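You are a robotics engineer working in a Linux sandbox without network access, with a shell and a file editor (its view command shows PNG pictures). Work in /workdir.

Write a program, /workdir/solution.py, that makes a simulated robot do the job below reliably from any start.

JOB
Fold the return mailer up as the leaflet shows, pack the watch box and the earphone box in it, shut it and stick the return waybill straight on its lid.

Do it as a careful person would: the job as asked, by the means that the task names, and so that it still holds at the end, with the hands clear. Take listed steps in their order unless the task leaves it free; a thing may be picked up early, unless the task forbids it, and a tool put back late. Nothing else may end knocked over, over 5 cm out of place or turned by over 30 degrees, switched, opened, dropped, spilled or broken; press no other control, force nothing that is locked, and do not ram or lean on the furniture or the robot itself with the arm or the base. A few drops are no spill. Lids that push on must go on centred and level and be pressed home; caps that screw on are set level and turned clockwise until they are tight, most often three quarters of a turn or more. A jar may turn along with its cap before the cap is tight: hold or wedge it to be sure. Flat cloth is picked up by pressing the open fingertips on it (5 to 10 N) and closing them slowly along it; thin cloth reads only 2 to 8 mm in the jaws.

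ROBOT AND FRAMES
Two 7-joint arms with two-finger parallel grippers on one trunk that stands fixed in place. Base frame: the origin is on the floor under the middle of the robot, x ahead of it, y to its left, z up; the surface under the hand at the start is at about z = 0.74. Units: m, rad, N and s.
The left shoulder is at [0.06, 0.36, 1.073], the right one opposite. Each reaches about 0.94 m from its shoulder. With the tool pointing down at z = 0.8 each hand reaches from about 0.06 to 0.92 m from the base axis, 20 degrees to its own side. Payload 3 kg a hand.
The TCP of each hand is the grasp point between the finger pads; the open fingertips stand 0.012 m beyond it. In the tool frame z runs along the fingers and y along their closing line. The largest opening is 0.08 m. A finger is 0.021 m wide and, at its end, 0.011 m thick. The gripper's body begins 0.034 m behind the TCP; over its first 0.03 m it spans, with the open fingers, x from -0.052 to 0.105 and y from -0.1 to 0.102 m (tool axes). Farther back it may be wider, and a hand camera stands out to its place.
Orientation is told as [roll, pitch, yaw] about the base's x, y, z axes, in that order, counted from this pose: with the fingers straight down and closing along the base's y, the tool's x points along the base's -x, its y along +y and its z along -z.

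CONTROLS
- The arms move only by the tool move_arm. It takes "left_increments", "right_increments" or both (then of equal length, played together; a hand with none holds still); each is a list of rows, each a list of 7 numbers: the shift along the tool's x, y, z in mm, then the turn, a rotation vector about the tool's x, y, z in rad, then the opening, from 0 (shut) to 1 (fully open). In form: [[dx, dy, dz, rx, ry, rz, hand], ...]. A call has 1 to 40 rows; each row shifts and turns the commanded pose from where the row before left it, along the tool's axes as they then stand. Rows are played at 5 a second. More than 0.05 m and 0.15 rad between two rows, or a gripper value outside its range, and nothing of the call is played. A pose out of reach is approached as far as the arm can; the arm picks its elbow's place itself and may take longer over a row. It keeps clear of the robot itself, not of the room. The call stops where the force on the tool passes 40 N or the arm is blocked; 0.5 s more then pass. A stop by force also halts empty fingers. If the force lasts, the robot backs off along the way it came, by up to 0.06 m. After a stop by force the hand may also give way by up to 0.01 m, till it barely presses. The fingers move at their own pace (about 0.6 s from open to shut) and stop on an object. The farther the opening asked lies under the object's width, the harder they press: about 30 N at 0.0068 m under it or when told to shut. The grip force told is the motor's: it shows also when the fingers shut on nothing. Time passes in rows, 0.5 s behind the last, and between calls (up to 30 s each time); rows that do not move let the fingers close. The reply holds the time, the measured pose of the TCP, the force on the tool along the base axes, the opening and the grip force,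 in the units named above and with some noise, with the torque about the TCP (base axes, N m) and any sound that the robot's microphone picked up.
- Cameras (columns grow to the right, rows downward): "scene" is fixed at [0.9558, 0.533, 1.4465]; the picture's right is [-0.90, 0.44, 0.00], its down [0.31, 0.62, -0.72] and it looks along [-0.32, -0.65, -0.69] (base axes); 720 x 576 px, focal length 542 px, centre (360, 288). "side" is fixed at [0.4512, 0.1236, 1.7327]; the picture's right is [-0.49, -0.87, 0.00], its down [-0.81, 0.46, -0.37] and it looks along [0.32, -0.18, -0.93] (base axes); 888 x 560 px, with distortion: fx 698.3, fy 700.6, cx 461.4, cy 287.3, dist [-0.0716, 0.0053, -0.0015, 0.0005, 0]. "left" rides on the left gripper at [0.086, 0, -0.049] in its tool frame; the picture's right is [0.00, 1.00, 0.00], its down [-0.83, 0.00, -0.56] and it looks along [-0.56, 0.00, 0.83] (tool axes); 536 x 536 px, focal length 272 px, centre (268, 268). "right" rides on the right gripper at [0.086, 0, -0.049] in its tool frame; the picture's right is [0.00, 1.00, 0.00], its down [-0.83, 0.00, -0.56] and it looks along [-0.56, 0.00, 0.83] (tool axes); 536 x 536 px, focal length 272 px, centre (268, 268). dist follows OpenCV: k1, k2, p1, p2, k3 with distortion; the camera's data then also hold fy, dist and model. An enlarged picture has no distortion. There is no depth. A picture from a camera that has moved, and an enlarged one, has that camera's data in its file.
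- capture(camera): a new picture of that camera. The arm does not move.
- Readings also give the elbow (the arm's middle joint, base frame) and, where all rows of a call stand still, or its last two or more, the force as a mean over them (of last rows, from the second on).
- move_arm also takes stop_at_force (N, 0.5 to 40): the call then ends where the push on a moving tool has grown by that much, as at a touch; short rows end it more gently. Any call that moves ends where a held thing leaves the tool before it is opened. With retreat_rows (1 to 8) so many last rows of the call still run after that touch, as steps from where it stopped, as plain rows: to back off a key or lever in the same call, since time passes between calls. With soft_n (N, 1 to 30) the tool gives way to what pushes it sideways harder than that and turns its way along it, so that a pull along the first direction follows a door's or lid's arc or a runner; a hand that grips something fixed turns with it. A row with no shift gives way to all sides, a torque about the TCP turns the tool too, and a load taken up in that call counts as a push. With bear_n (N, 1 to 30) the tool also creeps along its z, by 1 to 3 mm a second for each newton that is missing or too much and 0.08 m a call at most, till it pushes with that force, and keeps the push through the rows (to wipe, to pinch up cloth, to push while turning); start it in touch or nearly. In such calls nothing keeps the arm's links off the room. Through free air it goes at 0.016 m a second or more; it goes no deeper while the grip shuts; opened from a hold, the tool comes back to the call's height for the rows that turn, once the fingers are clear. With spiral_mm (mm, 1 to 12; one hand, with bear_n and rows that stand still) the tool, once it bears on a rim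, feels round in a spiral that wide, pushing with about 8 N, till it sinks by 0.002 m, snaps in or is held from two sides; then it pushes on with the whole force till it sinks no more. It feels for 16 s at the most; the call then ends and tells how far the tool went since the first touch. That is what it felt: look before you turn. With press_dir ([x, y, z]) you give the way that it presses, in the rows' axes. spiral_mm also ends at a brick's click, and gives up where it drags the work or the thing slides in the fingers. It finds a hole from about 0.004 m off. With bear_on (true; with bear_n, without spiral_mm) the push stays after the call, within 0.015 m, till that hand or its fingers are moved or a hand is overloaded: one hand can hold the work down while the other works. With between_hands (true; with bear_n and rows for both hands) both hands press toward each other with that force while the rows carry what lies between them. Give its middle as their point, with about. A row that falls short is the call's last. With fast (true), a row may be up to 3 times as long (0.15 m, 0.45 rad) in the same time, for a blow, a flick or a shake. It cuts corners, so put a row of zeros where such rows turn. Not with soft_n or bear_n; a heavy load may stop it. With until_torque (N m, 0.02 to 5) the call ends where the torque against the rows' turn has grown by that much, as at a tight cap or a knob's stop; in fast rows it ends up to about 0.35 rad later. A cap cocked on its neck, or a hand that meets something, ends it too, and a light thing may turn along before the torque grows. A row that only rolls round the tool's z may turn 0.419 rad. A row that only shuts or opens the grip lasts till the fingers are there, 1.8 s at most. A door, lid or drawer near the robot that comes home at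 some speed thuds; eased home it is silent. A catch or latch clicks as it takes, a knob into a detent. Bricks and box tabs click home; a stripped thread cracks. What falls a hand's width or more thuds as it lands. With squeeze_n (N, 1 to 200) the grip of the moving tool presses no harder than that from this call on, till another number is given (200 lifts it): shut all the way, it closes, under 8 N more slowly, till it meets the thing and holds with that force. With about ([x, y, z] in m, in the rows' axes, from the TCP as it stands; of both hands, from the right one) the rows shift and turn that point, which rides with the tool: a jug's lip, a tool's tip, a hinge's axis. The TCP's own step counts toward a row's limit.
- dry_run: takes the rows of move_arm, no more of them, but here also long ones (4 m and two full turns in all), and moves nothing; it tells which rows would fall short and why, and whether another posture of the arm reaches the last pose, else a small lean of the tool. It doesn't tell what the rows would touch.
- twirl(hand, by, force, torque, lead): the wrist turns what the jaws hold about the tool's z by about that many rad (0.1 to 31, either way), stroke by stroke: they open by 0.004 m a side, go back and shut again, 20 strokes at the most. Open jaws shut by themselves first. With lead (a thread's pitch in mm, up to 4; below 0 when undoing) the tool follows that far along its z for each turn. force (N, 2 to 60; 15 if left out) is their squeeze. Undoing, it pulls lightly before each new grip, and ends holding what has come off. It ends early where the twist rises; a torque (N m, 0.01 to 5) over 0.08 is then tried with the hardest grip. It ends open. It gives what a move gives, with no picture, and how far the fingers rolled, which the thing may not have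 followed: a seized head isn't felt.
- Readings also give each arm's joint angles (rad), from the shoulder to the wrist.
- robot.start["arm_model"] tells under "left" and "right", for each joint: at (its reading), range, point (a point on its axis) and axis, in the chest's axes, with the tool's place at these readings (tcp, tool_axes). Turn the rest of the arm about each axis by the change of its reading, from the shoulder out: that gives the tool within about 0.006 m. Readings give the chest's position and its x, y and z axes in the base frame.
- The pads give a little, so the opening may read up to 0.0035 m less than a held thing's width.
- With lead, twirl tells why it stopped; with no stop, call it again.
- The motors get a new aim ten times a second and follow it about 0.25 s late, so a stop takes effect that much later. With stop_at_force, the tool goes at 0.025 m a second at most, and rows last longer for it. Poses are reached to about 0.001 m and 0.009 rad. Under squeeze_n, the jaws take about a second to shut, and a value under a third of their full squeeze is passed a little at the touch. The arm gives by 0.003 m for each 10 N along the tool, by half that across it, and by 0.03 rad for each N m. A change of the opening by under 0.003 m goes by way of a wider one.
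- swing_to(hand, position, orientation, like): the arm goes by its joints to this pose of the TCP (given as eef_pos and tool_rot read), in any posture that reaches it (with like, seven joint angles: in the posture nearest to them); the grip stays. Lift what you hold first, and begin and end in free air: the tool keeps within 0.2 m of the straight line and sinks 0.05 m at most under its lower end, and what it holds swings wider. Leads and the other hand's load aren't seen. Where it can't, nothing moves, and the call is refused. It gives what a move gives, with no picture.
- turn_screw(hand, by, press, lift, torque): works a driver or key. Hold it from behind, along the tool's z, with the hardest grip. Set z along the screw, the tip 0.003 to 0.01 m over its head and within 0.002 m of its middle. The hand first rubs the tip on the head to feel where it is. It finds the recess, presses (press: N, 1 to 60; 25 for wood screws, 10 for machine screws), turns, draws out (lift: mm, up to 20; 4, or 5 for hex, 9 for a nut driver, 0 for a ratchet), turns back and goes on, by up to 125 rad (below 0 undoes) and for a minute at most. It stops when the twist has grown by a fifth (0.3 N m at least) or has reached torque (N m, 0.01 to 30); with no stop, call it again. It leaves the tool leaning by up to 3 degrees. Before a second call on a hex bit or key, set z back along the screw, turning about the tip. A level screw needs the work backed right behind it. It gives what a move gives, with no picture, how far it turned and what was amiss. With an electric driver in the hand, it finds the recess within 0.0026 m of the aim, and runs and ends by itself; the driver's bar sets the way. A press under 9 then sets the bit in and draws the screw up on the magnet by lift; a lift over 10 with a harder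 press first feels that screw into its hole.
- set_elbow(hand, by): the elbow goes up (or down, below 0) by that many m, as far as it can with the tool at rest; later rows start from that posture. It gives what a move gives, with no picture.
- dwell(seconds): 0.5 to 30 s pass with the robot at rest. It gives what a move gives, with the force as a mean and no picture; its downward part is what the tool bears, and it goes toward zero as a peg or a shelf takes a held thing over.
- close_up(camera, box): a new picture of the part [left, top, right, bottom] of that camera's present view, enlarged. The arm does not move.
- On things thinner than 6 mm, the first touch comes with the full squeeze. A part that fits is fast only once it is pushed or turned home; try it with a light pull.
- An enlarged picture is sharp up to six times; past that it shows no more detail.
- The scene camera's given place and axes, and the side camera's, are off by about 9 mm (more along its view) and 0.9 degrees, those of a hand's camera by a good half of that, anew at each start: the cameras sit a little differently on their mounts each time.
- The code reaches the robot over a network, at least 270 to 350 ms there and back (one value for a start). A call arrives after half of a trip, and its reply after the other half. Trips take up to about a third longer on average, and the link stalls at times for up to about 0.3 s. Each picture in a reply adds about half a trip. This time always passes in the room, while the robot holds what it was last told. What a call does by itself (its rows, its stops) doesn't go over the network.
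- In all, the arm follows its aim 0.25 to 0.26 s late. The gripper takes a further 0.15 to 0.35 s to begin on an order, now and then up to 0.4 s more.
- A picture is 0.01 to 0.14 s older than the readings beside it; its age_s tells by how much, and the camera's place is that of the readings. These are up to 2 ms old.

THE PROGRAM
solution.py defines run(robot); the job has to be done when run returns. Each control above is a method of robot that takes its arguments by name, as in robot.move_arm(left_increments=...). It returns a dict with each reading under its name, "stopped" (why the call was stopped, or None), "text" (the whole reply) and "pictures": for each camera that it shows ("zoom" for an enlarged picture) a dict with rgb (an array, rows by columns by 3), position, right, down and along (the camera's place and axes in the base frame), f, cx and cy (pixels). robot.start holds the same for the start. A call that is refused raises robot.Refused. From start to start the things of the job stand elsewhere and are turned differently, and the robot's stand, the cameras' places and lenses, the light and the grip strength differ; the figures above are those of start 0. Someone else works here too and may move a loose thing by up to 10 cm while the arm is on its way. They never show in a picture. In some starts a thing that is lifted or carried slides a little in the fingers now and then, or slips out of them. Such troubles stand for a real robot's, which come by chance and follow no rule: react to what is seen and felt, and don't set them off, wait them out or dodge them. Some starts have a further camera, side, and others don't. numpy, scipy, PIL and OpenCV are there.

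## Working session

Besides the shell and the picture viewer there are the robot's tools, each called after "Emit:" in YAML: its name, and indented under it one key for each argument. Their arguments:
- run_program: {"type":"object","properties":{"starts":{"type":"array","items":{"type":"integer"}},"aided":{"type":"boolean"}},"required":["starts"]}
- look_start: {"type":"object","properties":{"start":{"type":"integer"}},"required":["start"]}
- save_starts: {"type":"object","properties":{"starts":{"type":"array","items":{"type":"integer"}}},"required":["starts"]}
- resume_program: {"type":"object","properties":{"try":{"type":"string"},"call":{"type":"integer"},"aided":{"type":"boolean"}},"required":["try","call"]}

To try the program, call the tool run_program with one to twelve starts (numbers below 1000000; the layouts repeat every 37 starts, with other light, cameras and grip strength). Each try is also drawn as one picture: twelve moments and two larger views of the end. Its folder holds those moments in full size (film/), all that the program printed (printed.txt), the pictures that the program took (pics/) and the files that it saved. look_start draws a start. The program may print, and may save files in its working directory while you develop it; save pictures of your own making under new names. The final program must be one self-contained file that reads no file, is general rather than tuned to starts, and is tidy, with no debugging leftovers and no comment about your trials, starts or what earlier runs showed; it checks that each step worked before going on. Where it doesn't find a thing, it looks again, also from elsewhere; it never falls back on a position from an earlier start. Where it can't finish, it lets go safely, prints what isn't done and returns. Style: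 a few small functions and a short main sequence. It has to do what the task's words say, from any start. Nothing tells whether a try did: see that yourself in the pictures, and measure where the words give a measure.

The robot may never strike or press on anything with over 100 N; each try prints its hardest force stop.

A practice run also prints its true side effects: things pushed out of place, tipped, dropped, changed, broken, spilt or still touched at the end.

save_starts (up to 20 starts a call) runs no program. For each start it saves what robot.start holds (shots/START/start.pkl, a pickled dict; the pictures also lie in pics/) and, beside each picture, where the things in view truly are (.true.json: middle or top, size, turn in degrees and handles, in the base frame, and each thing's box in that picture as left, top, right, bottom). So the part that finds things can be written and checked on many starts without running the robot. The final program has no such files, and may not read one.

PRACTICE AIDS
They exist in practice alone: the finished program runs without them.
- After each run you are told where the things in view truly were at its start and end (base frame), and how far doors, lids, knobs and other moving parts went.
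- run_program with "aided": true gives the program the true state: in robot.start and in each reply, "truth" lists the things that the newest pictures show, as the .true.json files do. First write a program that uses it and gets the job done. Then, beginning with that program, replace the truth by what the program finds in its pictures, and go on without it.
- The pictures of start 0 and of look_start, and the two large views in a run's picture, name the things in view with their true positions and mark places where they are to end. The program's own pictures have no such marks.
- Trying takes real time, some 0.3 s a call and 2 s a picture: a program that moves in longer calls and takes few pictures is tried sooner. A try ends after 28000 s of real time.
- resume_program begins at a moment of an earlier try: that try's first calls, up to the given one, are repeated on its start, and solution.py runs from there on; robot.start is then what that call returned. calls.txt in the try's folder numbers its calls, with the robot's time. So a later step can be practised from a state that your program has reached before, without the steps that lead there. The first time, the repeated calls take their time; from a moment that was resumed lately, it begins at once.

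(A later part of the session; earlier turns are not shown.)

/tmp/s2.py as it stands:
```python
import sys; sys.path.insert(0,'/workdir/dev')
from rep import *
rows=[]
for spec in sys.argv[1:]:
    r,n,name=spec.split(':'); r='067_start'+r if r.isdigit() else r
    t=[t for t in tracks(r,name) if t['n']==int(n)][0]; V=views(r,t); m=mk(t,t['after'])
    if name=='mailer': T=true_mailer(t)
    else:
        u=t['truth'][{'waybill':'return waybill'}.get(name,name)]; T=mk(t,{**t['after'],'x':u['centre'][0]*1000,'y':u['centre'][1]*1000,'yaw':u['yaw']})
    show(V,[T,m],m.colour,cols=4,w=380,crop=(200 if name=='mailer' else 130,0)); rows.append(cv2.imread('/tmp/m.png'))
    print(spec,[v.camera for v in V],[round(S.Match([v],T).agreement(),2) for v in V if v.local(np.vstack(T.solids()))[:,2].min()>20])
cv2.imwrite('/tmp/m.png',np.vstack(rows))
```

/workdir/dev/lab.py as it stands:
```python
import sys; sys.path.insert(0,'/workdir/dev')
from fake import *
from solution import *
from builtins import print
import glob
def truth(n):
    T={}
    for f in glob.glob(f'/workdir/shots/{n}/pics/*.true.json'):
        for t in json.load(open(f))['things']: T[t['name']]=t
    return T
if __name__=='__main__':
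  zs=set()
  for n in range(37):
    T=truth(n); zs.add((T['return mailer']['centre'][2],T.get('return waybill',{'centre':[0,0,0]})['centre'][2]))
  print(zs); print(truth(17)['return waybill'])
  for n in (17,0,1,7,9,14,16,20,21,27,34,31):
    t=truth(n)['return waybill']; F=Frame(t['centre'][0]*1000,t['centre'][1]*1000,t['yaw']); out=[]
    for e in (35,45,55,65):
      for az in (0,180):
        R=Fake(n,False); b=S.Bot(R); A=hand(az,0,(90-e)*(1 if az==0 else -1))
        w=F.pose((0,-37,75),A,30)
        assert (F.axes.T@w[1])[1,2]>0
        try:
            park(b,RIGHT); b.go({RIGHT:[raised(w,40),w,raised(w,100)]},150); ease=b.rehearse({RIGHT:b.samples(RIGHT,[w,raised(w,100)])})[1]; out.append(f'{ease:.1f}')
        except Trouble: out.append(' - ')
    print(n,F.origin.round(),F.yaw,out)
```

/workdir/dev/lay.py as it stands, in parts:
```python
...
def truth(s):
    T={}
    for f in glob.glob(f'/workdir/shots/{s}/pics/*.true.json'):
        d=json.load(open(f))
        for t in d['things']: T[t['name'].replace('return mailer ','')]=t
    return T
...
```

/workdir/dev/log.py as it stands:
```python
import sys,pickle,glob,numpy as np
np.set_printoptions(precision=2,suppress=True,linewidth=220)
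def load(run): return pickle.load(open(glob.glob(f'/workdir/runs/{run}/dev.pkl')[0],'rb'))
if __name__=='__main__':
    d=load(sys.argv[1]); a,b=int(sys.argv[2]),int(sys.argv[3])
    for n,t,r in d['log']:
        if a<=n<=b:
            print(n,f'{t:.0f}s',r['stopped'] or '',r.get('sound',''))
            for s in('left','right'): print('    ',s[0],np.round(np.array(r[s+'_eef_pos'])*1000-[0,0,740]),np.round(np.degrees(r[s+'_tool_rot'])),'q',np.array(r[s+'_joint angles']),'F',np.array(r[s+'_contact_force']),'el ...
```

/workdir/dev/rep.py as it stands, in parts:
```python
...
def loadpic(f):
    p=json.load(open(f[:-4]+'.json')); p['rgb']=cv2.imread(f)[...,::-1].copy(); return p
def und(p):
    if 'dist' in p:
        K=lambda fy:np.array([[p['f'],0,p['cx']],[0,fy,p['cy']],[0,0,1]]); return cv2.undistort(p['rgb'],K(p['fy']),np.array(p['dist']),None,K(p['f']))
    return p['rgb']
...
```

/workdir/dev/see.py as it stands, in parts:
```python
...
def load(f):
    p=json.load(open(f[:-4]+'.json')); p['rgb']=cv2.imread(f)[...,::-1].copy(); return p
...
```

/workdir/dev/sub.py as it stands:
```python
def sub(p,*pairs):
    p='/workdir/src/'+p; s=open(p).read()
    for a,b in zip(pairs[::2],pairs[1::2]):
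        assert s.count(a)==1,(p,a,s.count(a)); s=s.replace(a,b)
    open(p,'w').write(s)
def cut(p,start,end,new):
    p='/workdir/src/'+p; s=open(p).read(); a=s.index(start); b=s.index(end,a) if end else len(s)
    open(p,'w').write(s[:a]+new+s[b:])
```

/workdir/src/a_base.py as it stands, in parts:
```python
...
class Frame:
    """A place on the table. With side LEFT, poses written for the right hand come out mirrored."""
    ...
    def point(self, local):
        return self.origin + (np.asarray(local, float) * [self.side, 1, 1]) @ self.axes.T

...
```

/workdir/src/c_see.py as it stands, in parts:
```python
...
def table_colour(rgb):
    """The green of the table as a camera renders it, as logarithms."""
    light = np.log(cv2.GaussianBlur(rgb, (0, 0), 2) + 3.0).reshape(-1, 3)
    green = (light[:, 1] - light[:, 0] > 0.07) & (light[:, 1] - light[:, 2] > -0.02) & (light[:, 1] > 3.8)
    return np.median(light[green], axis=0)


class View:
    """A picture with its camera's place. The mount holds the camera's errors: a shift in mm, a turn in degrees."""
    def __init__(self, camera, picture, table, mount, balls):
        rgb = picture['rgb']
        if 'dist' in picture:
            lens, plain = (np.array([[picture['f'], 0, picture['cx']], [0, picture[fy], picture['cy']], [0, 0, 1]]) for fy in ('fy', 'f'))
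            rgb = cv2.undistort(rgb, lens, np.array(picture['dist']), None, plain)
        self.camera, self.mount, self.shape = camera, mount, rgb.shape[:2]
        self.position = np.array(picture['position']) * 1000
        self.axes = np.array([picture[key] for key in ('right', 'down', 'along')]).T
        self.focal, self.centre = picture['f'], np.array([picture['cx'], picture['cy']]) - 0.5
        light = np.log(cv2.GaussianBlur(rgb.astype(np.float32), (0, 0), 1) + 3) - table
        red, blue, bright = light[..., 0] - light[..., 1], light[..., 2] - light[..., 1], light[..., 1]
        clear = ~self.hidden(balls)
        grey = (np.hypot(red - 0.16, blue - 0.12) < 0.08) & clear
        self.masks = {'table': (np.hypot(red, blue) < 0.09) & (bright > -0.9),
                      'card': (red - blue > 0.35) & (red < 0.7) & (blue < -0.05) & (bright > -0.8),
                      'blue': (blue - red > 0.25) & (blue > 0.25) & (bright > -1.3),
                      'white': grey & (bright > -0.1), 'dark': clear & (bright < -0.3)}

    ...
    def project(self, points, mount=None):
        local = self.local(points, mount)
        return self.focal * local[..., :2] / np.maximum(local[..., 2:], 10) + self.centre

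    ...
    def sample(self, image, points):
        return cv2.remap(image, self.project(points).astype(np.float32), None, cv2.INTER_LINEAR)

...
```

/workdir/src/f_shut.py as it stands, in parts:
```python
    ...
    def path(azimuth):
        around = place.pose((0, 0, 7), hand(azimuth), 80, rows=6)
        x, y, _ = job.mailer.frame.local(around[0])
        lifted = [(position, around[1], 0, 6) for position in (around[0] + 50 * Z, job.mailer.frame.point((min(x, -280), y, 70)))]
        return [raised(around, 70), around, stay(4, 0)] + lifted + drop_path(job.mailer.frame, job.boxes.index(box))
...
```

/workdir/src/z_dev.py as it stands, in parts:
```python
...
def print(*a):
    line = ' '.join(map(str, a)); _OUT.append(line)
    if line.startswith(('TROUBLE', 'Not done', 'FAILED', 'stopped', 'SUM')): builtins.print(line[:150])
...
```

View /tmp/m.png

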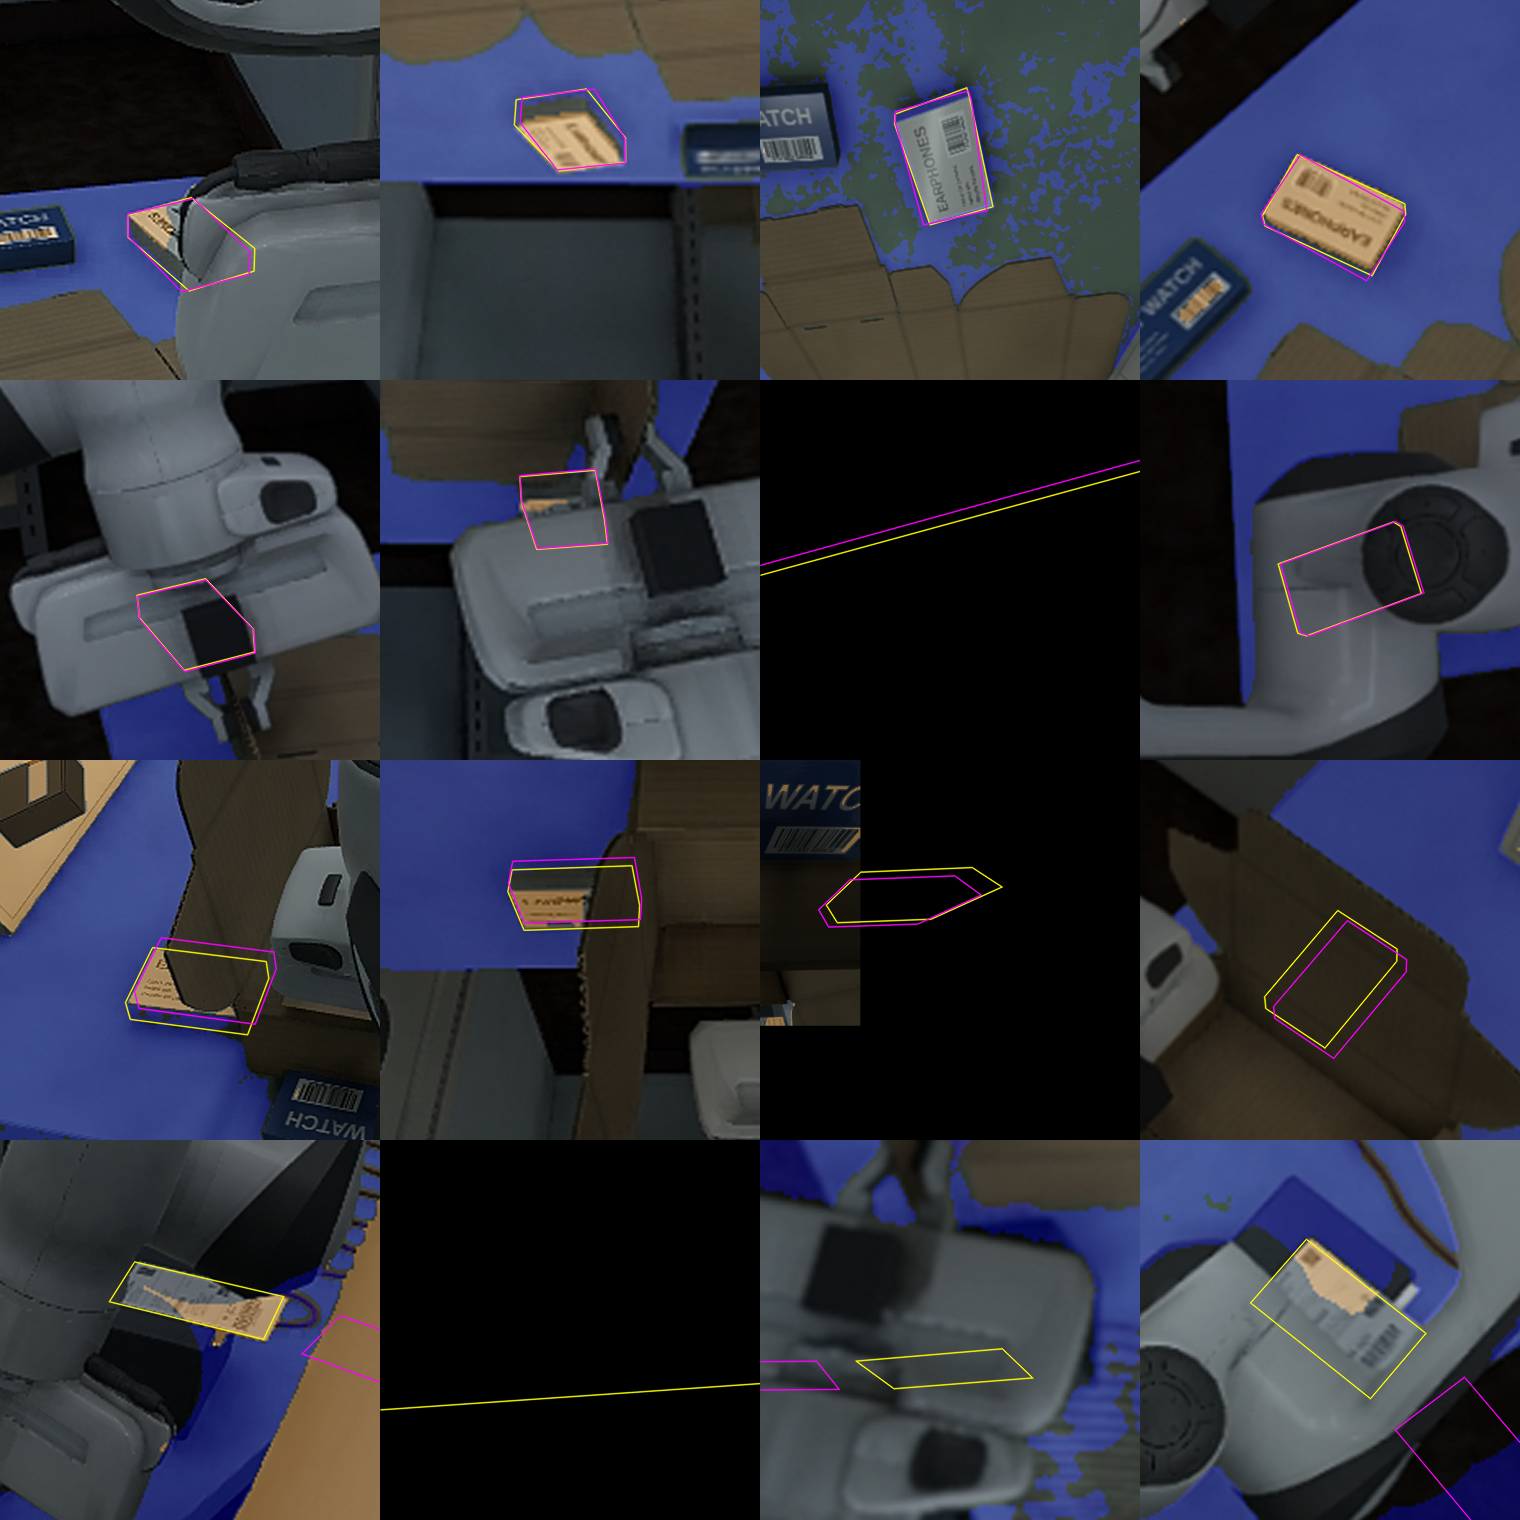

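```bash
cd /workdir; cat > /tmp/c.py <<'E'
import sys; sys.path.insert(0,'/workdir/dev')
from rep import *
np.set_printoptions(precision=2,suppress=True)
for r in sorted(glob.glob('runs/067*')):
    for cam in ('left','right','scene','side'):
        fs=sorted(glob.glob(f'{r}/pics/*_{cam}.png'))
        if not fs: continue
        T=np.array([S.table_colour(loadpic(f)['rgb']) for f in fs[:3]+fs[3::max(1,len(fs)//8)]]); C=np.c_[T[:,0]-T[:,1],T[:,2]-T[:,1],T[:,1]]
        d=C-np.median(C,0); print(r[9:],cam,'start',d[0],'1st',d[1],'2nd',d[2],'max',abs(d[3:]).max(0),'abs',np.median(C,0))
E
python3 /tmp/c.py 2>&1 | grep -v Warn; python3 -c "
import cv2,glob,numpy as np
fs=sorted(glob.glob('/workdir/runs/067_start23/pics/*_left.png'))[:3]
cv2.imwrite('/tmp/m.png',np.hstack([cv2.imread(f) for f in fs]))"
```

```text
start0 left start [-0.   -0.01  0.15] 1st [0.01 0.   0.03] 2nd [ 0.   -0.01  0.02] max [0.03 0.02 0.39] abs [-0.21 -0.1   4.59]
start0 right start [-0.01 -0.01  0.04] 1st [-0.01 -0.01  0.03] 2nd [-0.    0.01  0.03] max [0.05 0.02 0.42] abs [-0.17 -0.11  4.65]
start0 scene start [0.01 0.   0.02] 1st [0. 0. 0.] 2nd [0. 0. 0.] max [0.01 0.01 0.05] abs [-0.19 -0.11  4.5 ]
start0 side start [-0.   -0.    0.03] 1st [-0.01  0.01 -0.02] 2nd [ 0.01 -0.    0.02] max [0.01 0.01 0.05] abs [-0.2  -0.11  4.59]
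start11 left start [ 0.    0.01 -0.05] 1st [0.01 0.02 0.08] 2nd [ 0.01 -0.01  0.09] max [0.01 0.01 0.43] abs [-0.15 -0.14  4.82]
start11 right start [-0.    0.    0.05] 1st [0.   0.   0.07] 2nd [-0.01  0.    0.06] max [0.02 0.01 0.13] abs [-0.16 -0.13  4.87]
start11 scene start [-0.01  0.01  0.  ] 1st [0.01 0.01 0.  ] 2nd [0.01 0.   0.06] max [0.01 0.01 0.06] abs [-0.21 -0.1   4.47]
start11 side start [ 0.01  0.01 -0.02] 1st [-0.01 -0.   -0.11] 2nd [-0.01 -0.01  0.08] max [0.01 0.01 0.08] abs [-0.2  -0.09  4.7 ]
start14 left start [ 0.01  0.   -0.02] 1st [0.01 0.01 0.03] 2nd [-0.   -0.01  0.02] max [0.02 0.01 0.24] abs [-0.21 -0.11  4.58]
start14 right start [0.   0.   0.17] 1st [0.01 0.01 0.09] 2nd [0.   0.   0.05] max [0.02 0.02 0.33] abs [-0.17 -0.17  4.53]
start14 scene start [-0.03 -0.02  0.02] 1st [-0.03 -0.02  0.02] 2nd [-0.01 -0.01 -0.01] max [0.03 0.02 0.06] abs [-0.16 -0.08  4.72]
start14 side start [0.02 0.02 0.  ] 1st [0.   0.01 0.06] 2nd [-0.01 -0.01 -0.02] max [0.01 0.01 0.05] abs [-0.17 -0.15  4.66]
start17 left start [ 0.01  0.   -0.14] 1st [0.01 0.   0.04] 2nd [0.   0.   0.04] max [0.02 0.01 0.27] abs [-0.16 -0.15  4.61]
start17 right start [0. 0. 0.] 1st [0.01 0.01 0.04] 2nd [0. 0. 0.] max [0.01 0.02 0.13] abs [-0.18 -0.12  4.71]
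start17 scene start [-0.   -0.   -0.01] 1st [-0.01  0.    0.  ] 2nd [-0.   -0.   -0.01] max [0.01 0.   0.01] abs [-0.13 -0.15  4.53]
start17 side start [0.   0.01 0.  ] 1st [0.01 0.02 0.  ] 2nd [-0.01 -0.    0.  ] max [0.01 0.01 0.04] abs [-0.15 -0.16  4.6 ]
start2 left start [ 0.01  0.01 -0.03] 1st [0.01 0.01 0.08] 2nd [-0.01 -0.01  0.03] max [0.01 0.01 0.25] abs [-0.16 -0.16  4.67]
start2 right start [-0.    0.    0.05] 1st [ 0.   -0.01  0.01] 2nd [-0.   -0.   -0.01] max [0.01 0.03 0.24] abs [-0.17 -0.17  4.78]
start2 scene start [-0.01  0.    0.  ] 1st [0. 0. 0.] 2nd [-0. -0. -0.] max [0.01 0.01 0.05] abs [-0.16 -0.2   4.66]
start2 side start [ 0.    0.   -0.02] 1st [-0.01 -0.01 -0.01] 2nd [-0.   -0.    0.01] max [0.   0.   0.03] abs [-0.14 -0.19  4.71]
start20 left start [0.02 0.   0.  ] 1st [0.03 0.01 0.  ] 2nd [-0.01 -0.01 -0.04] max [0.06 0.02 0.22] abs [-0.24 -0.07  4.63]
start20 right start [0.   0.   0.14] 1st [-0.    0.    0.03] 2nd [-0.01 -0.01  0.14] max [0.02 0.01 0.14] abs [-0.21 -0.08  4.53]
start20 scene start [0.   0.   0.02] 1st [ 0.01 -0.   -0.01] 2nd [0.   0.   0.01] max [0.02 0.01 0.05] abs [-0.22 -0.11  4.38]
start20 side start [-0.  0.  0.] 1st [0.02 0.01 0.02] 2nd [-0.   -0.   -0.01] max [0.01 0.01 0.02] abs [-0.17 -0.07  4.74]
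start23 left start [0.07 0.05 0.01] 1st [ 0.03  0.01 -0.03] 2nd [-0.   -0.   -0.01] max [0.01 0.01 0.37] abs [-0.22 -0.11  4.66]
start23 right start [0.   0.   0.08] 1st [-0.  -0.   0.1] 2nd [-0.    0.01  0.09] max [0.02 0.02 0.21] abs [-0.17 -0.12  4.81]
start23 scene start [-0.01 -0.   -0.01] 1st [ 0.    0.01 -0.03] 2nd [-0.04 -0.02  0.02] max [0.03 0.03 0.02] abs [-0.2  -0.08  4.84]
start23 side start [-0.01 -0.    0.  ] 1st [ 0.01  0.01 -0.02] 2nd [-0.01 -0.    0.  ] max [0.01 0.01 0.04] abs [-0.19 -0.12  4.7 ]
start26 left start [-0.01  0.    0.01] 1st [ 0. -0.  0.] 2nd [0.01 0.   0.02] max [0.02 0.01 0.35] abs [-0.23 -0.05  4.43]
start26 right start [ 0.   -0.    0.01] 1st [0.01 0.   0.04] 2nd [-0.01 -0.    0.02] max [0.05 0.02 0.25] abs [-0.23 -0.06  4.72]
start26 scene start [0.   0.   0.01] 1st [0.   0.   0.01] 2nd [ 0.   -0.   -0.01] max [0.01 0.01 0.03] abs [-0.22 -0.05  4.71]
start26 side start [-0.    0.    0.01] 1st [0.01 0.   0.03] 2nd [ 0.    0.   -0.02] max [0.01 0.01 0.06] abs [-0.2  -0.06  4.55]
start35 left start [0.01 0.   0.07] 1st [ 0.01 -0.01  0.06] 2nd [ 0.01 -0.    0.  ] max [0.03 0.01 0.31] abs [-0.25 -0.07  4.75]
start35 right start [0.01 0.01 0.05] 1st [0.   0.   0.03] 2nd [-0.01  0.   -0.11] max [0.01 0.01 0.12] abs [-0.14 -0.15  4.67]
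start35 scene start [-0.   -0.    0.06] 1st [0.   0.   0.02] 2nd [ 0.    0.   -0.04] max [0.01 0.01 0.08] abs [-0.16 -0.14  4.63]
start35 side start [-0.01 -0.    0.03] 1st [0. 0. 0.] 2nd [ 0.    0.   -0.01] max [0.01 0.01 0.06] abs [-0.09 -0.18  4.6 ]
start5 left start [-0.01  0.    0.01] 1st [0.01 0.   0.03] 2nd [0.   0.   0.02] max [0.04 0.01 0.32] abs [-0.19 -0.07  4.44]
start5 right start [0.   0.01 0.02] 1st [0.   0.01 0.12] 2nd [-0.01 -0.01  0.07] max [0.02 0.02 0.19] abs [-0.18 -0.09  4.6 ]
start5 scene start [-0.  0.  0.] 1st [0.01 0.01 0.  ] 2nd [-0.  0.  0.] max [0.01 0.01 0.08] abs [-0.14 -0.11  4.64]
start5 side start [-0.01 -0.   -0.03] 1st [-0.   -0.   -0.01] 2nd [0. 0. 0.] max [0.01 0.01 0.06] abs [-0.19 -0.06  4.72]
start7 left start [ 0.   -0.    0.04] 1st [ 0.    0.   -0.01] 2nd [0.   0.   0.06] max [0.02 0.05 0.37] abs [-0.17 -0.12  4.66]
start7 right start [0.01 0.   0.  ] 1st [-0.    0.   -0.01] 2nd [-0.   -0.    0.05] max [0.02 0.02 0.17] abs [-0.2  -0.1   4.57]
start7 scene start [0.01 0.01 0.  ] 1st [0.01 0.01 0.01] 2nd [-0. -0.  0.] max [0.01 0.   0.04] abs [-0.17 -0.12  4.67]
start7 side start [0. 0. 0.] 1st [0. 0. 0.] 2nd [0. 0. 0.] max [0.01 0.01 0.05] abs [-0.15 -0.14  4.61]
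start9 left start [-0.    0.    0.05] 1st [ 0.01 -0.01  0.06] 2nd [ 0. -0.  0.] max [0.03 0.05 0.47] abs [-0.2  -0.12  4.54]
start9 right start [0.   0.   0.02] 1st [ 0.01 -0.    0.1 ] 2nd [-0.01 -0.   -0.03] max [0.04 0.02 0.24] abs [-0.22 -0.09  4.61]
start9 scene start [ 0.01 -0.    0.04] 1st [ 0.01 -0.    0.04] 2nd [ 0.    0.   -0.01] max [0.02 0.02 0.06] abs [-0.25 -0.09  4.63]
start9 side start [0.01 0.   0.  ] 1st [0.01 0.   0.  ] 2nd [-0.01 -0.   -0.02] max [0.01 0.01 0.04] abs [-0.2  -0.11  4.53]
```

View /tmp/m.png

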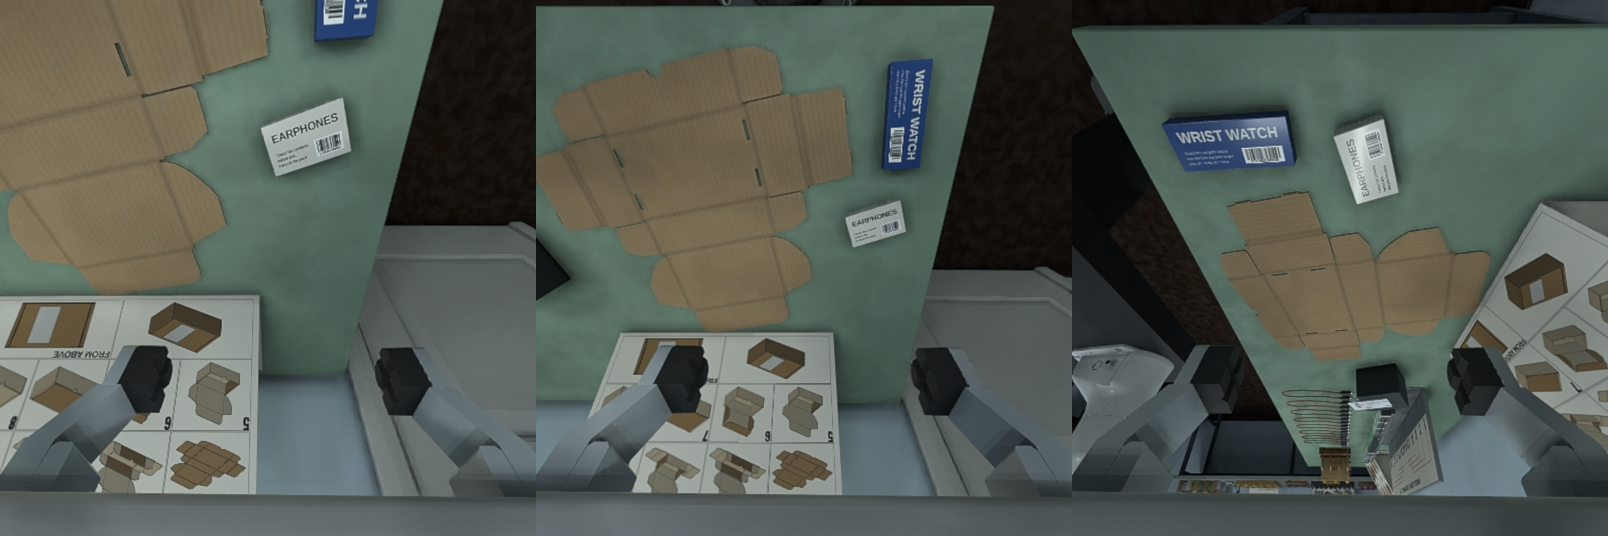

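```bash
cd /workdir; cat > /tmp/c2.py <<'E'
import sys; sys.path.insert(0,'/workdir/dev')
from rep import *
np.set_printoptions(precision=3,suppress=True)
def tc(rgb):
    light = np.log(cv2.GaussianBlur(rgb, (0, 0), 2) + 3.0).reshape(-1, 3)
    light = light[light[:, 1] > 4]
    green = light @ (-0.5, 1, -0.5)
    return np.median(light[green > np.percentile(green, 97) - 0.04], axis=0)
def ch(T): return np.array([T[0]-T[1],T[2]-T[1],T[1]])
def one(r):
    out=[]
    for cam in ('left','right','scene','side'):
        fs=sorted(glob.glob(f'{r}/pics/*_{cam}.png'))
        if len(fs)<5: continue
        ims=[loadpic(f)['rgb'] for f in fs[:3]+fs[3::max(1,len(fs)//5)]]
        A=np.array([ch(S.table_colour(i)) for i in ims]); B=np.array([ch(tc(i)) for i in ims]); m=np.median(A,0)
        out.append((r,cam,A[0]-m,B[0]-m,np.median(B,0)-m))
    return out
from multiprocessing import Pool
R=sum(Pool(2).map(one,[r for r in sorted(glob.glob('runs/06[3-7]*')) if os.path.exists(r+'/pics/000_left.png') and len(glob.glob(r+'/pics/*'))>60]),[])
for k,n in ((2,'old'),(3,'new'),(4,'newmed')):
    d=np.array([r[k] for r in R]); print(n,len(d),'mean',d.mean(0),'std',d.std(0),'max',abs(d).max(0))
# saved starts
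for n in range(37):
    st=pickle.load(open(f'shots/{n}/start.pkl','rb'))
    for cam,p in st['pictures'].items():
        d=ch(tc(p['rgb']))-ch(S.table_colour(p['rgb']))
        if abs(d[:2]).max()>0.025 or abs(d[2])>.12: print(n,cam,d,ch(tc(p['rgb'])))
E
python3 /tmp/c2.py 2>&1 | grep -v Warn
```

```text
old 68 mean [0.002 0.001 0.026] std [0.011 0.009 0.051] max [0.063 0.051 0.217]
new 68 mean [-0.01  -0.007  0.032] std [0.013 0.01  0.058] max [0.063 0.044 0.225]
newmed 68 mean [-0.01  -0.008  0.009] std [0.012 0.01  0.023] max [0.063 0.043 0.07 ]
10 left [-0.013 -0.025  0.046] [-0.199 -0.145  4.71 ]
11 side [-0.045 -0.03   0.089] [-0.238 -0.107  4.771]
14 side [-0.036 -0.033 -0.068] [-0.188 -0.164  4.595]
18 left [-0.023 -0.034  0.01 ] [-0.205 -0.156  4.575]
19 left [-0.048 -0.026  0.036] [-0.276 -0.123  4.718]
20 side [-0.06  -0.041 -0.026] [-0.23  -0.113  4.718]
21 side [-0.037 -0.016 -0.054] [-0.251 -0.107  4.682]
23 left [-0.079 -0.056  0.046] [-0.23  -0.113  4.718]
24 side [-0.065 -0.041  0.065] [-0.236 -0.111  4.554]
25 left [-0.038 -0.018  0.038] [-0.233 -0.089  4.663]
27 left [-0.032 -0.021  0.032] [-0.226 -0.089  4.543]
27 side [-0.017 -0.03   0.03 ] [-0.216 -0.135  4.635]
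28 left [-0.066 -0.048  0.009] [-0.255 -0.104  4.71 ]
29 side [-0.006 -0.027  0.027] [-0.166 -0.145  4.71 ]
30 scene [-0.011 -0.045 -0.015] [-0.142 -0.176  4.913]
30 side [-0.031 -0.029  0.108] [-0.219 -0.108  4.762]
31 side [-0.016 -0.028 -0.021] [-0.17  -0.17   4.564]
35 left [-0.026 -0.007  0.016] [-0.272 -0.074  4.836]
```

```bash
cd /workdir; cat > /tmp/c3.py <<'E'
import sys; sys.path.insert(0,'/workdir/dev')
from rep import *
np.set_printoptions(precision=3,suppress=True)
def tc(rgb,q=97,m=0.04):
    light = np.log(cv2.GaussianBlur(rgb, (0, 0), 2) + 3.0).reshape(-1, 3)
    light = light[light[:, 1] > 4]
    green = light @ (-0.5, 1, -0.5)
    return np.median(light[green > np.percentile(green, q) - m], axis=0)
def ch(T): return np.array([T[0]-T[1],T[2]-T[1],T[1]])
R=[]
for n in range(37):
    st=pickle.load(open(f'shots/{n}/start.pkl','rb')); T=truth(n); e=T['earphone box']; m=T['return mailer']
    for cam,p in st['pictures'].items():
        v=S.View(cam,p,np.zeros(3),np.zeros(6),np.zeros((0,4))); L=np.log(cv2.GaussianBlur(und(p),(0,0),1)+3.).astype('f4')
        P=Frame(e['centre'][0]*1000,e['centre'][1]*1000,e['yaw']).point(np.array([[(x,y,18) for x in range(-20,21,4) for y in range(-10,11,4)]]))
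        px=v.project(P)[0]
        if not ((px>5).all() and (px<np.array(v.shape[::-1])-5).all()): continue
        c=v.sample(L,P)[0]; c=np.median(c[c[:,1]>=np.median(c[:,1])],0)
        refs=[S.table_colour(p['rgb']),tc(p['rgb']),tc(p['rgb'],97,.06),tc(p['rgb'],95,.05)]
        if c[1]-refs[0][1]>.15: R.append((n,cam,np.array([ch(c-r) for r in refs])))
A=np.array([r[2] for r in R]); print(len(A))
for k in range(4):
    d=A[:,k]-np.median(A[:,k],0); h=np.hypot(d[:,0],d[:,1]); print(np.median(A[:,k],0),d.std(0),[(R[i][0],R[i][1],round(h[i],3)) for i in np.argsort(-h)[:6]])
E
python3 /tmp/c3.py 2>&1 | grep -v Warn
```

```text
111
[0.153 0.091 0.396] [0.015 0.014 0.092] [(23, 'left', np.float64(0.085)), (20, 'side', np.float64(0.065)), (28, 'left', np.float64(0.061)), (17, 'scene', np.float64(0.053)), (24, 'side', np.float64(0.053)), (29, 'scene', np.float64(0.04))]
[0.162 0.099 0.386] [0.007 0.011 0.087] [(30, 'scene', np.float64(0.054)), (17, 'scene', np.float64(0.044)), (10, 'scene', np.float64(0.043)), (29, 'scene', np.float64(0.021)), (36, 'scene', np.float64(0.021)), (22, 'left', np.float64(0.02))]
[0.16  0.099 0.388] [0.008 0.01  0.087] [(30, 'scene', np.float64(0.055)), (17, 'scene', np.float64(0.047)), (10, 'scene', np.float64(0.034)), (22, 'scene', np.float64(0.028)), (15, 'side', np.float64(0.025)), (28, 'left', np.float64(0.024))]
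[0.161 0.098 0.388] [0.008 0.011 0.087] [(30, 'scene', np.float64(0.056)), (17, 'scene', np.float64(0.044)), (10, 'scene', np.float64(0.044)), (22, 'scene', np.float64(0.028)), (15, 'side', np.float64(0.026)), (29, 'scene', np.float64(0.022))]
```

```bash
cd /workdir; python3 - <<'E'
import sys; sys.path.insert(0,'/workdir/dev')
from sub import *
sub('c_see.py',"""    green = (light[:, 1] - light[:, 0] > 0.07) & (light[:, 1] - light[:, 2] > -0.02) & (light[:, 1] > 3.8)
    return np.median(light[green], axis=0)""","""    light = light[light[:, 1] > 4]
    green = light @ (-0.5, 1, -0.5)
    return np.median(light[green > np.percentile(green, 97) - 0.05], axis=0)""","np.hypot(red - 0.16, blue - 0.12)","np.hypot(red - 0.16, blue - 0.105)")
E
./mk; sed -n '/== .*shutting/,$p' runs/067_start9/dev.txt | cut -c1-250;  sed -n '/== .*laying/,$p' runs/067_start7/dev.txt | cut -c1-250; python3 /tmp/s2.py '9:507:mailer' '9:523:mailer' '7:558:mailer' '9:292:mailer'
```

```text
== 1192s #442 shutting the lid [ 498.6 -115.6  -88.5] 434.0
  1242s bent | Rinner=98 Rtop=81 Rbear=90 Linner=102 Ltop=78 Rwing=92 back=89 front=89 Lwing=103 lid=11 tuck=108 | M [ 501. -115.    0.] -89.0 0 | F 0.0 5.0 w 79.9 43.9
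   ! 1244s #464 stopped in row 3 (right hand): the held thing left the tool; the commanded pose is now the measured one
  1250s entered | Rinner=98 Rtop=81 Rfear=90 Linner=102 Ltop=77 Rwing=92 back=91 front=89 Lwing=103 lid=69 tuck=110 | M [ 503. -116.    0.] -89.0 0 | F 0.0 3.0 w 79.9 44.6
  1270s see mailer  err [-2.6  1.6 -0.2] lid=88/91 tuck=88/88 cpu 6.9
== 1270s #475 laying the waybill on the lid [ 494.4 -113.4  -88.2] 434.0
  1301s pinched | Rinner=98 Rtop=81 Router=90 Linner=102 Ltop=77 Louter=90 back=91 lid=91 | M [ 497. -115.    0.] -88.0 0 | F 0.0 0.0 w 79.9 0.5
   label [-0.8  2.  90. ] 0.20942708806799715 4 age 0
   held [-5.4 -1.7  0.4] 0.95 true [-4.1 -2.  -2.5] -31.0 64
  1311s see mailer  err [-2.6  1.3 -0.7]  cpu 2.7
   label [  2.   30.5 156. ] -0.3217292799742637 61 age 0
  1335s laid | Rinner=98 Rtop=81 Router=90 Linner=102 Ltop=77 Louter=90 Lfear=90 back=91 front=84 Lwing=103 lid=91 tuck=89 | M [ 497. -115.    0.] -88.0 0 | F 2.0 1.0 w 79.9 24.5
   label [ 1.1 -9.5 64. ] 1.6782707200257363 2 age 0
== 1335s #502 pressing the waybill on [ 494.4 -113.7  -88.7] 434.0
  1344s see mailer  err [-11.9   2.9   1.3]  cpu 5.7
   CHEAT pose
  1356s moved? mailer True true [0. 0. 0.]
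   CHEAT moved
  1371s stuck | Rinner=98 Rtop=81 Router=90 Linner=102 Ltop=77 Rwing=92 Louter=90 Lfear=90 back=91 front=84 lid=91 tuck=88 | M [ 497. -115.    0.] -88.0 0 | F 0.0 1.0 w 79.9 0.0
   label [ -1.4 -12.5  -2. ] 0.9999999999999858 2 age 0
  1377s see mailer  err [-11.3   2.3   1.3]  cpu 4.8
   CHEAT pose
   packed? waybill [ -1.3 -10.8   0. ] 7 0.9 err [ 0.2 -0.1  6.1]
  1377s end | Rinner=98 Rtop=81 Router=90 Rfear=90 Linner=102 Ltop=77 Rwing=92 Louter=90 Lfear=90 back=91 front=84 lid=91 | M [ 497. -115.    0.] -88.0 0 | F 1.0 0.0 w 79.9 79.8
== 1406s #526 laying the waybill on the lid [ 497.8 -126.2  -88.6] 334.0
  1432s pinched | Rwing=91 Linner=102 Ltop=77 Louter=90 Router=90 Rtop=82 Rinner=98 front=84 tuck=88 | M [ 499. -128.    0.] -89.0 0 | F 0.0 0.0 w 80.1 0.3
   label [ 0.3  0.2 92. ] -0.2889908661533127 7 age 0
   held [-7.9 -6.1  1.6] 0.91 true [-6.6 -6.2 -3.1] 150.0 116
  1442s see mailer  err [-2.7  0.2  0.3]  cpu 2.7
   label [ -0.   32.7 153. ] 0.7334734040486381 61 age 0
  1466s laid | Rwing=91 Linner=102 Ltop=77 Louter=90 lid=91 back=91 Router=90 Rtop=82 Rinner=98 front=87 Rfear=90 tuck=89 | M [ 499. -128.    0.] -89.0 0 | F 0.0 1.0 w 80.1 23.7
   label [ 0.4  7.6 65. ] -1.2665265959513619 3 age 0
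== 1466s #553 pressing the waybill on [ 496.3 -127.8  -88.7] 334.0
  1472s see mailer  err [ 6.2 -0.1 -1.9]  cpu 3.5
   CHEAT pose
  1481s moved? mailer False true [-6.  1.  2.]
  1496s stuck | Rwing=91 Lfear=90 Linner=102 Ltop=77 Louter=90 lid=91 back=91 Router=90 Rtop=82 Rinner=98 front=87 Rfear=90 tuck=88 | M [ 506. -129.    0.] -91.0 0 | F 1.0 0.0 w 80.1 0.0
   label [-0.9  3.5 -2. ] -1.0000000000000142 2 age 0
   packed? waybill [-0.3 -1.1  0. ] 0 0.91 err [ 0.3 -0.6 -0.3]
  1502s end | Rwing=91 Lfear=90 Linner=102 Ltop=77 Louter=90 lid=91 back=91 Router=90 Rtop=82 Rinner=98 Rfear=90 | M [ 506. -129.    0.] -91.0 0 | F 0.0 1.0 w 80.1 79.6
9:507:mailer ['scene', 'right', 'left', 'side'] [np.float32(0.89), np.float32(0.88), np.float32(0.88), np.float32(0.88)]
9:523:mailer ['scene', 'right', 'left', 'side'] [np.float32(0.9), np.float32(0.89), np.float32(0.88), np.float32(0.88)]
7:558:mailer ['scene', 'right', 'left', 'side'] [np.float32(0.9), np.float32(0.89), np.float32(0.86), np.float32(0.9)]
9:292:mailer ['scene', 'right', 'left', 'side'] [np.float32(0.93), np.float32(0.93), np.float32(0.95)]
```

View /tmp/m.png

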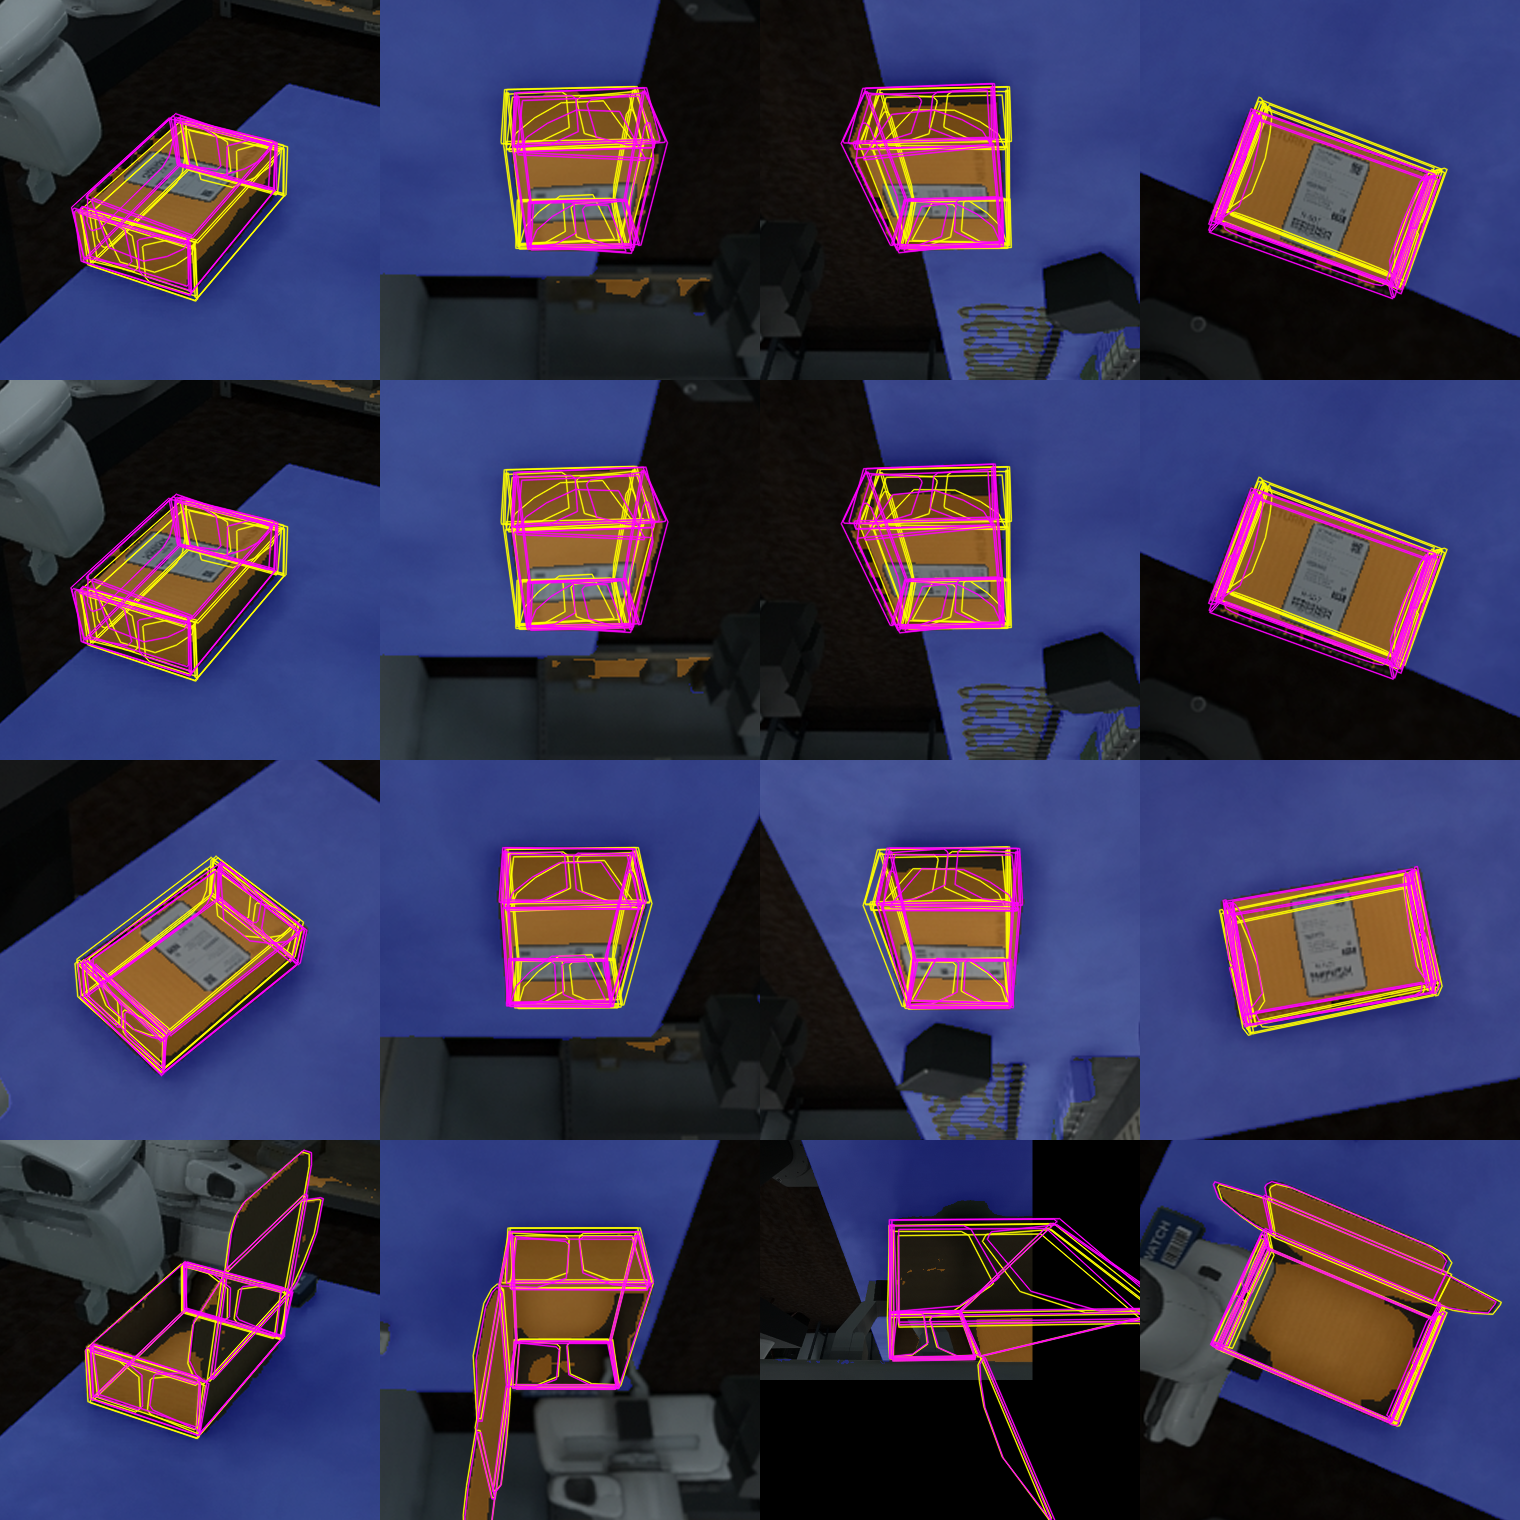

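```bash
cd /workdir; grep -h "held \[" runs/067_start*/dev.txt; grep -l "held \[.* 0.06" runs/067_start*/dev.txt; for s in 17 9 14 5 26 7 23; do echo $s $(grep -E "bent|entered|pinched|laid|stuck|end \|" runs/067_start$s/dev.txt | sed -E 's/^ *[0-9]+s ([a-z]+) \|(.* (front=[0-9]+))?.*M (\[[^]]*\]).*/\1 \3 \4/'); done; grep -h "front wall" runs/067_start{17,9,14}/printed.txt | head
```

```text
   held [-4.2 -0.5  0.4] 0.94 true [-2.4  1.1 -4.8] -31.0 64
   held [-6.3 -3.4  1.4] 0.95 true [-6.  -4.2 -3.9] -31.0 63
   held [4.7 6.3 0.1] 0.06 true [-0.2  1.3 -4.4] -30.0 64
   held [ 0.4 -0.1  1.6] 0.91 true [ 1.9  0.6 -3.6] -30.0 64
   held [-1.9  0.1  0.3] 0.95 true [ 0.2  0.6 -3.7] -31.0 64
   held [-7.9 -6.1  1.6] 0.91 true [-6.6 -6.2 -3.1] 150.0 116
   held [-5.4 -1.7  0.4] 0.95 true [-4.1 -2.  -2.5] -31.0 64
runs/067_start23/dev.txt
17 bent front=88 [503. -77. 0.] entered front=88 [505. -77. 0.] pinched front=84 [499. -76. 0.] laid front=84 [499. -76. 0.] stuck front=84 [498. -75. 0.] end [498. -75. 0.]
9 bent front=89 [ 501. -115. 0.] entered front=89 [ 503. -116. 0.] pinched [ 497. -115. 0.] laid front=84 [ 497. -115. 0.] stuck front=84 [ 497. -115. 0.] end front=84 [ 497. -115. 0.]
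14 bent front=89 [ 504. -107. 0.] entered front=89 [ 503. -107. 0.] pinched front=84 [ 500. -107. 0.] laid front=84 [ 501. -106. 0.] stuck front=84 [ 502. -105. 0.] end [ 502. -105. 0.]
5 bent front=89 [506. -76. 0.] entered front=89 [509. -77. 0.] pinched [502. -77. 0.] laid front=84 [502. -77. 0.] stuck front=84 [494. -76. 0.] end [495. -76. 0.]
26 bent front=88 [ 505. -125. 0.] entered front=88 [ 508. -126. 0.] pinched [ 502. -126. 0.] laid front=84 [ 502. -126. 0.] stuck front=84 [ 503. -126. 0.] end [ 503. -126. 0.]
7 bent front=89 [ 501. -128. 0.] entered front=89 [ 504. -128. 0.] pinched front=84 [ 499. -128. 0.] laid front=87 [ 499. -128. 0.] stuck front=87 [ 506. -129. 0.] end [ 506. -129. 0.]
23 bent front=88 [ 505. -107. 0.] entered front=88 [ 508. -107. 0.] pinched [ 501. -107. 0.] laid front=84 [ 491. -107. 0.] stuck front=84 [ 492. -107. 0.] end [ 492. -107. 0.]
```

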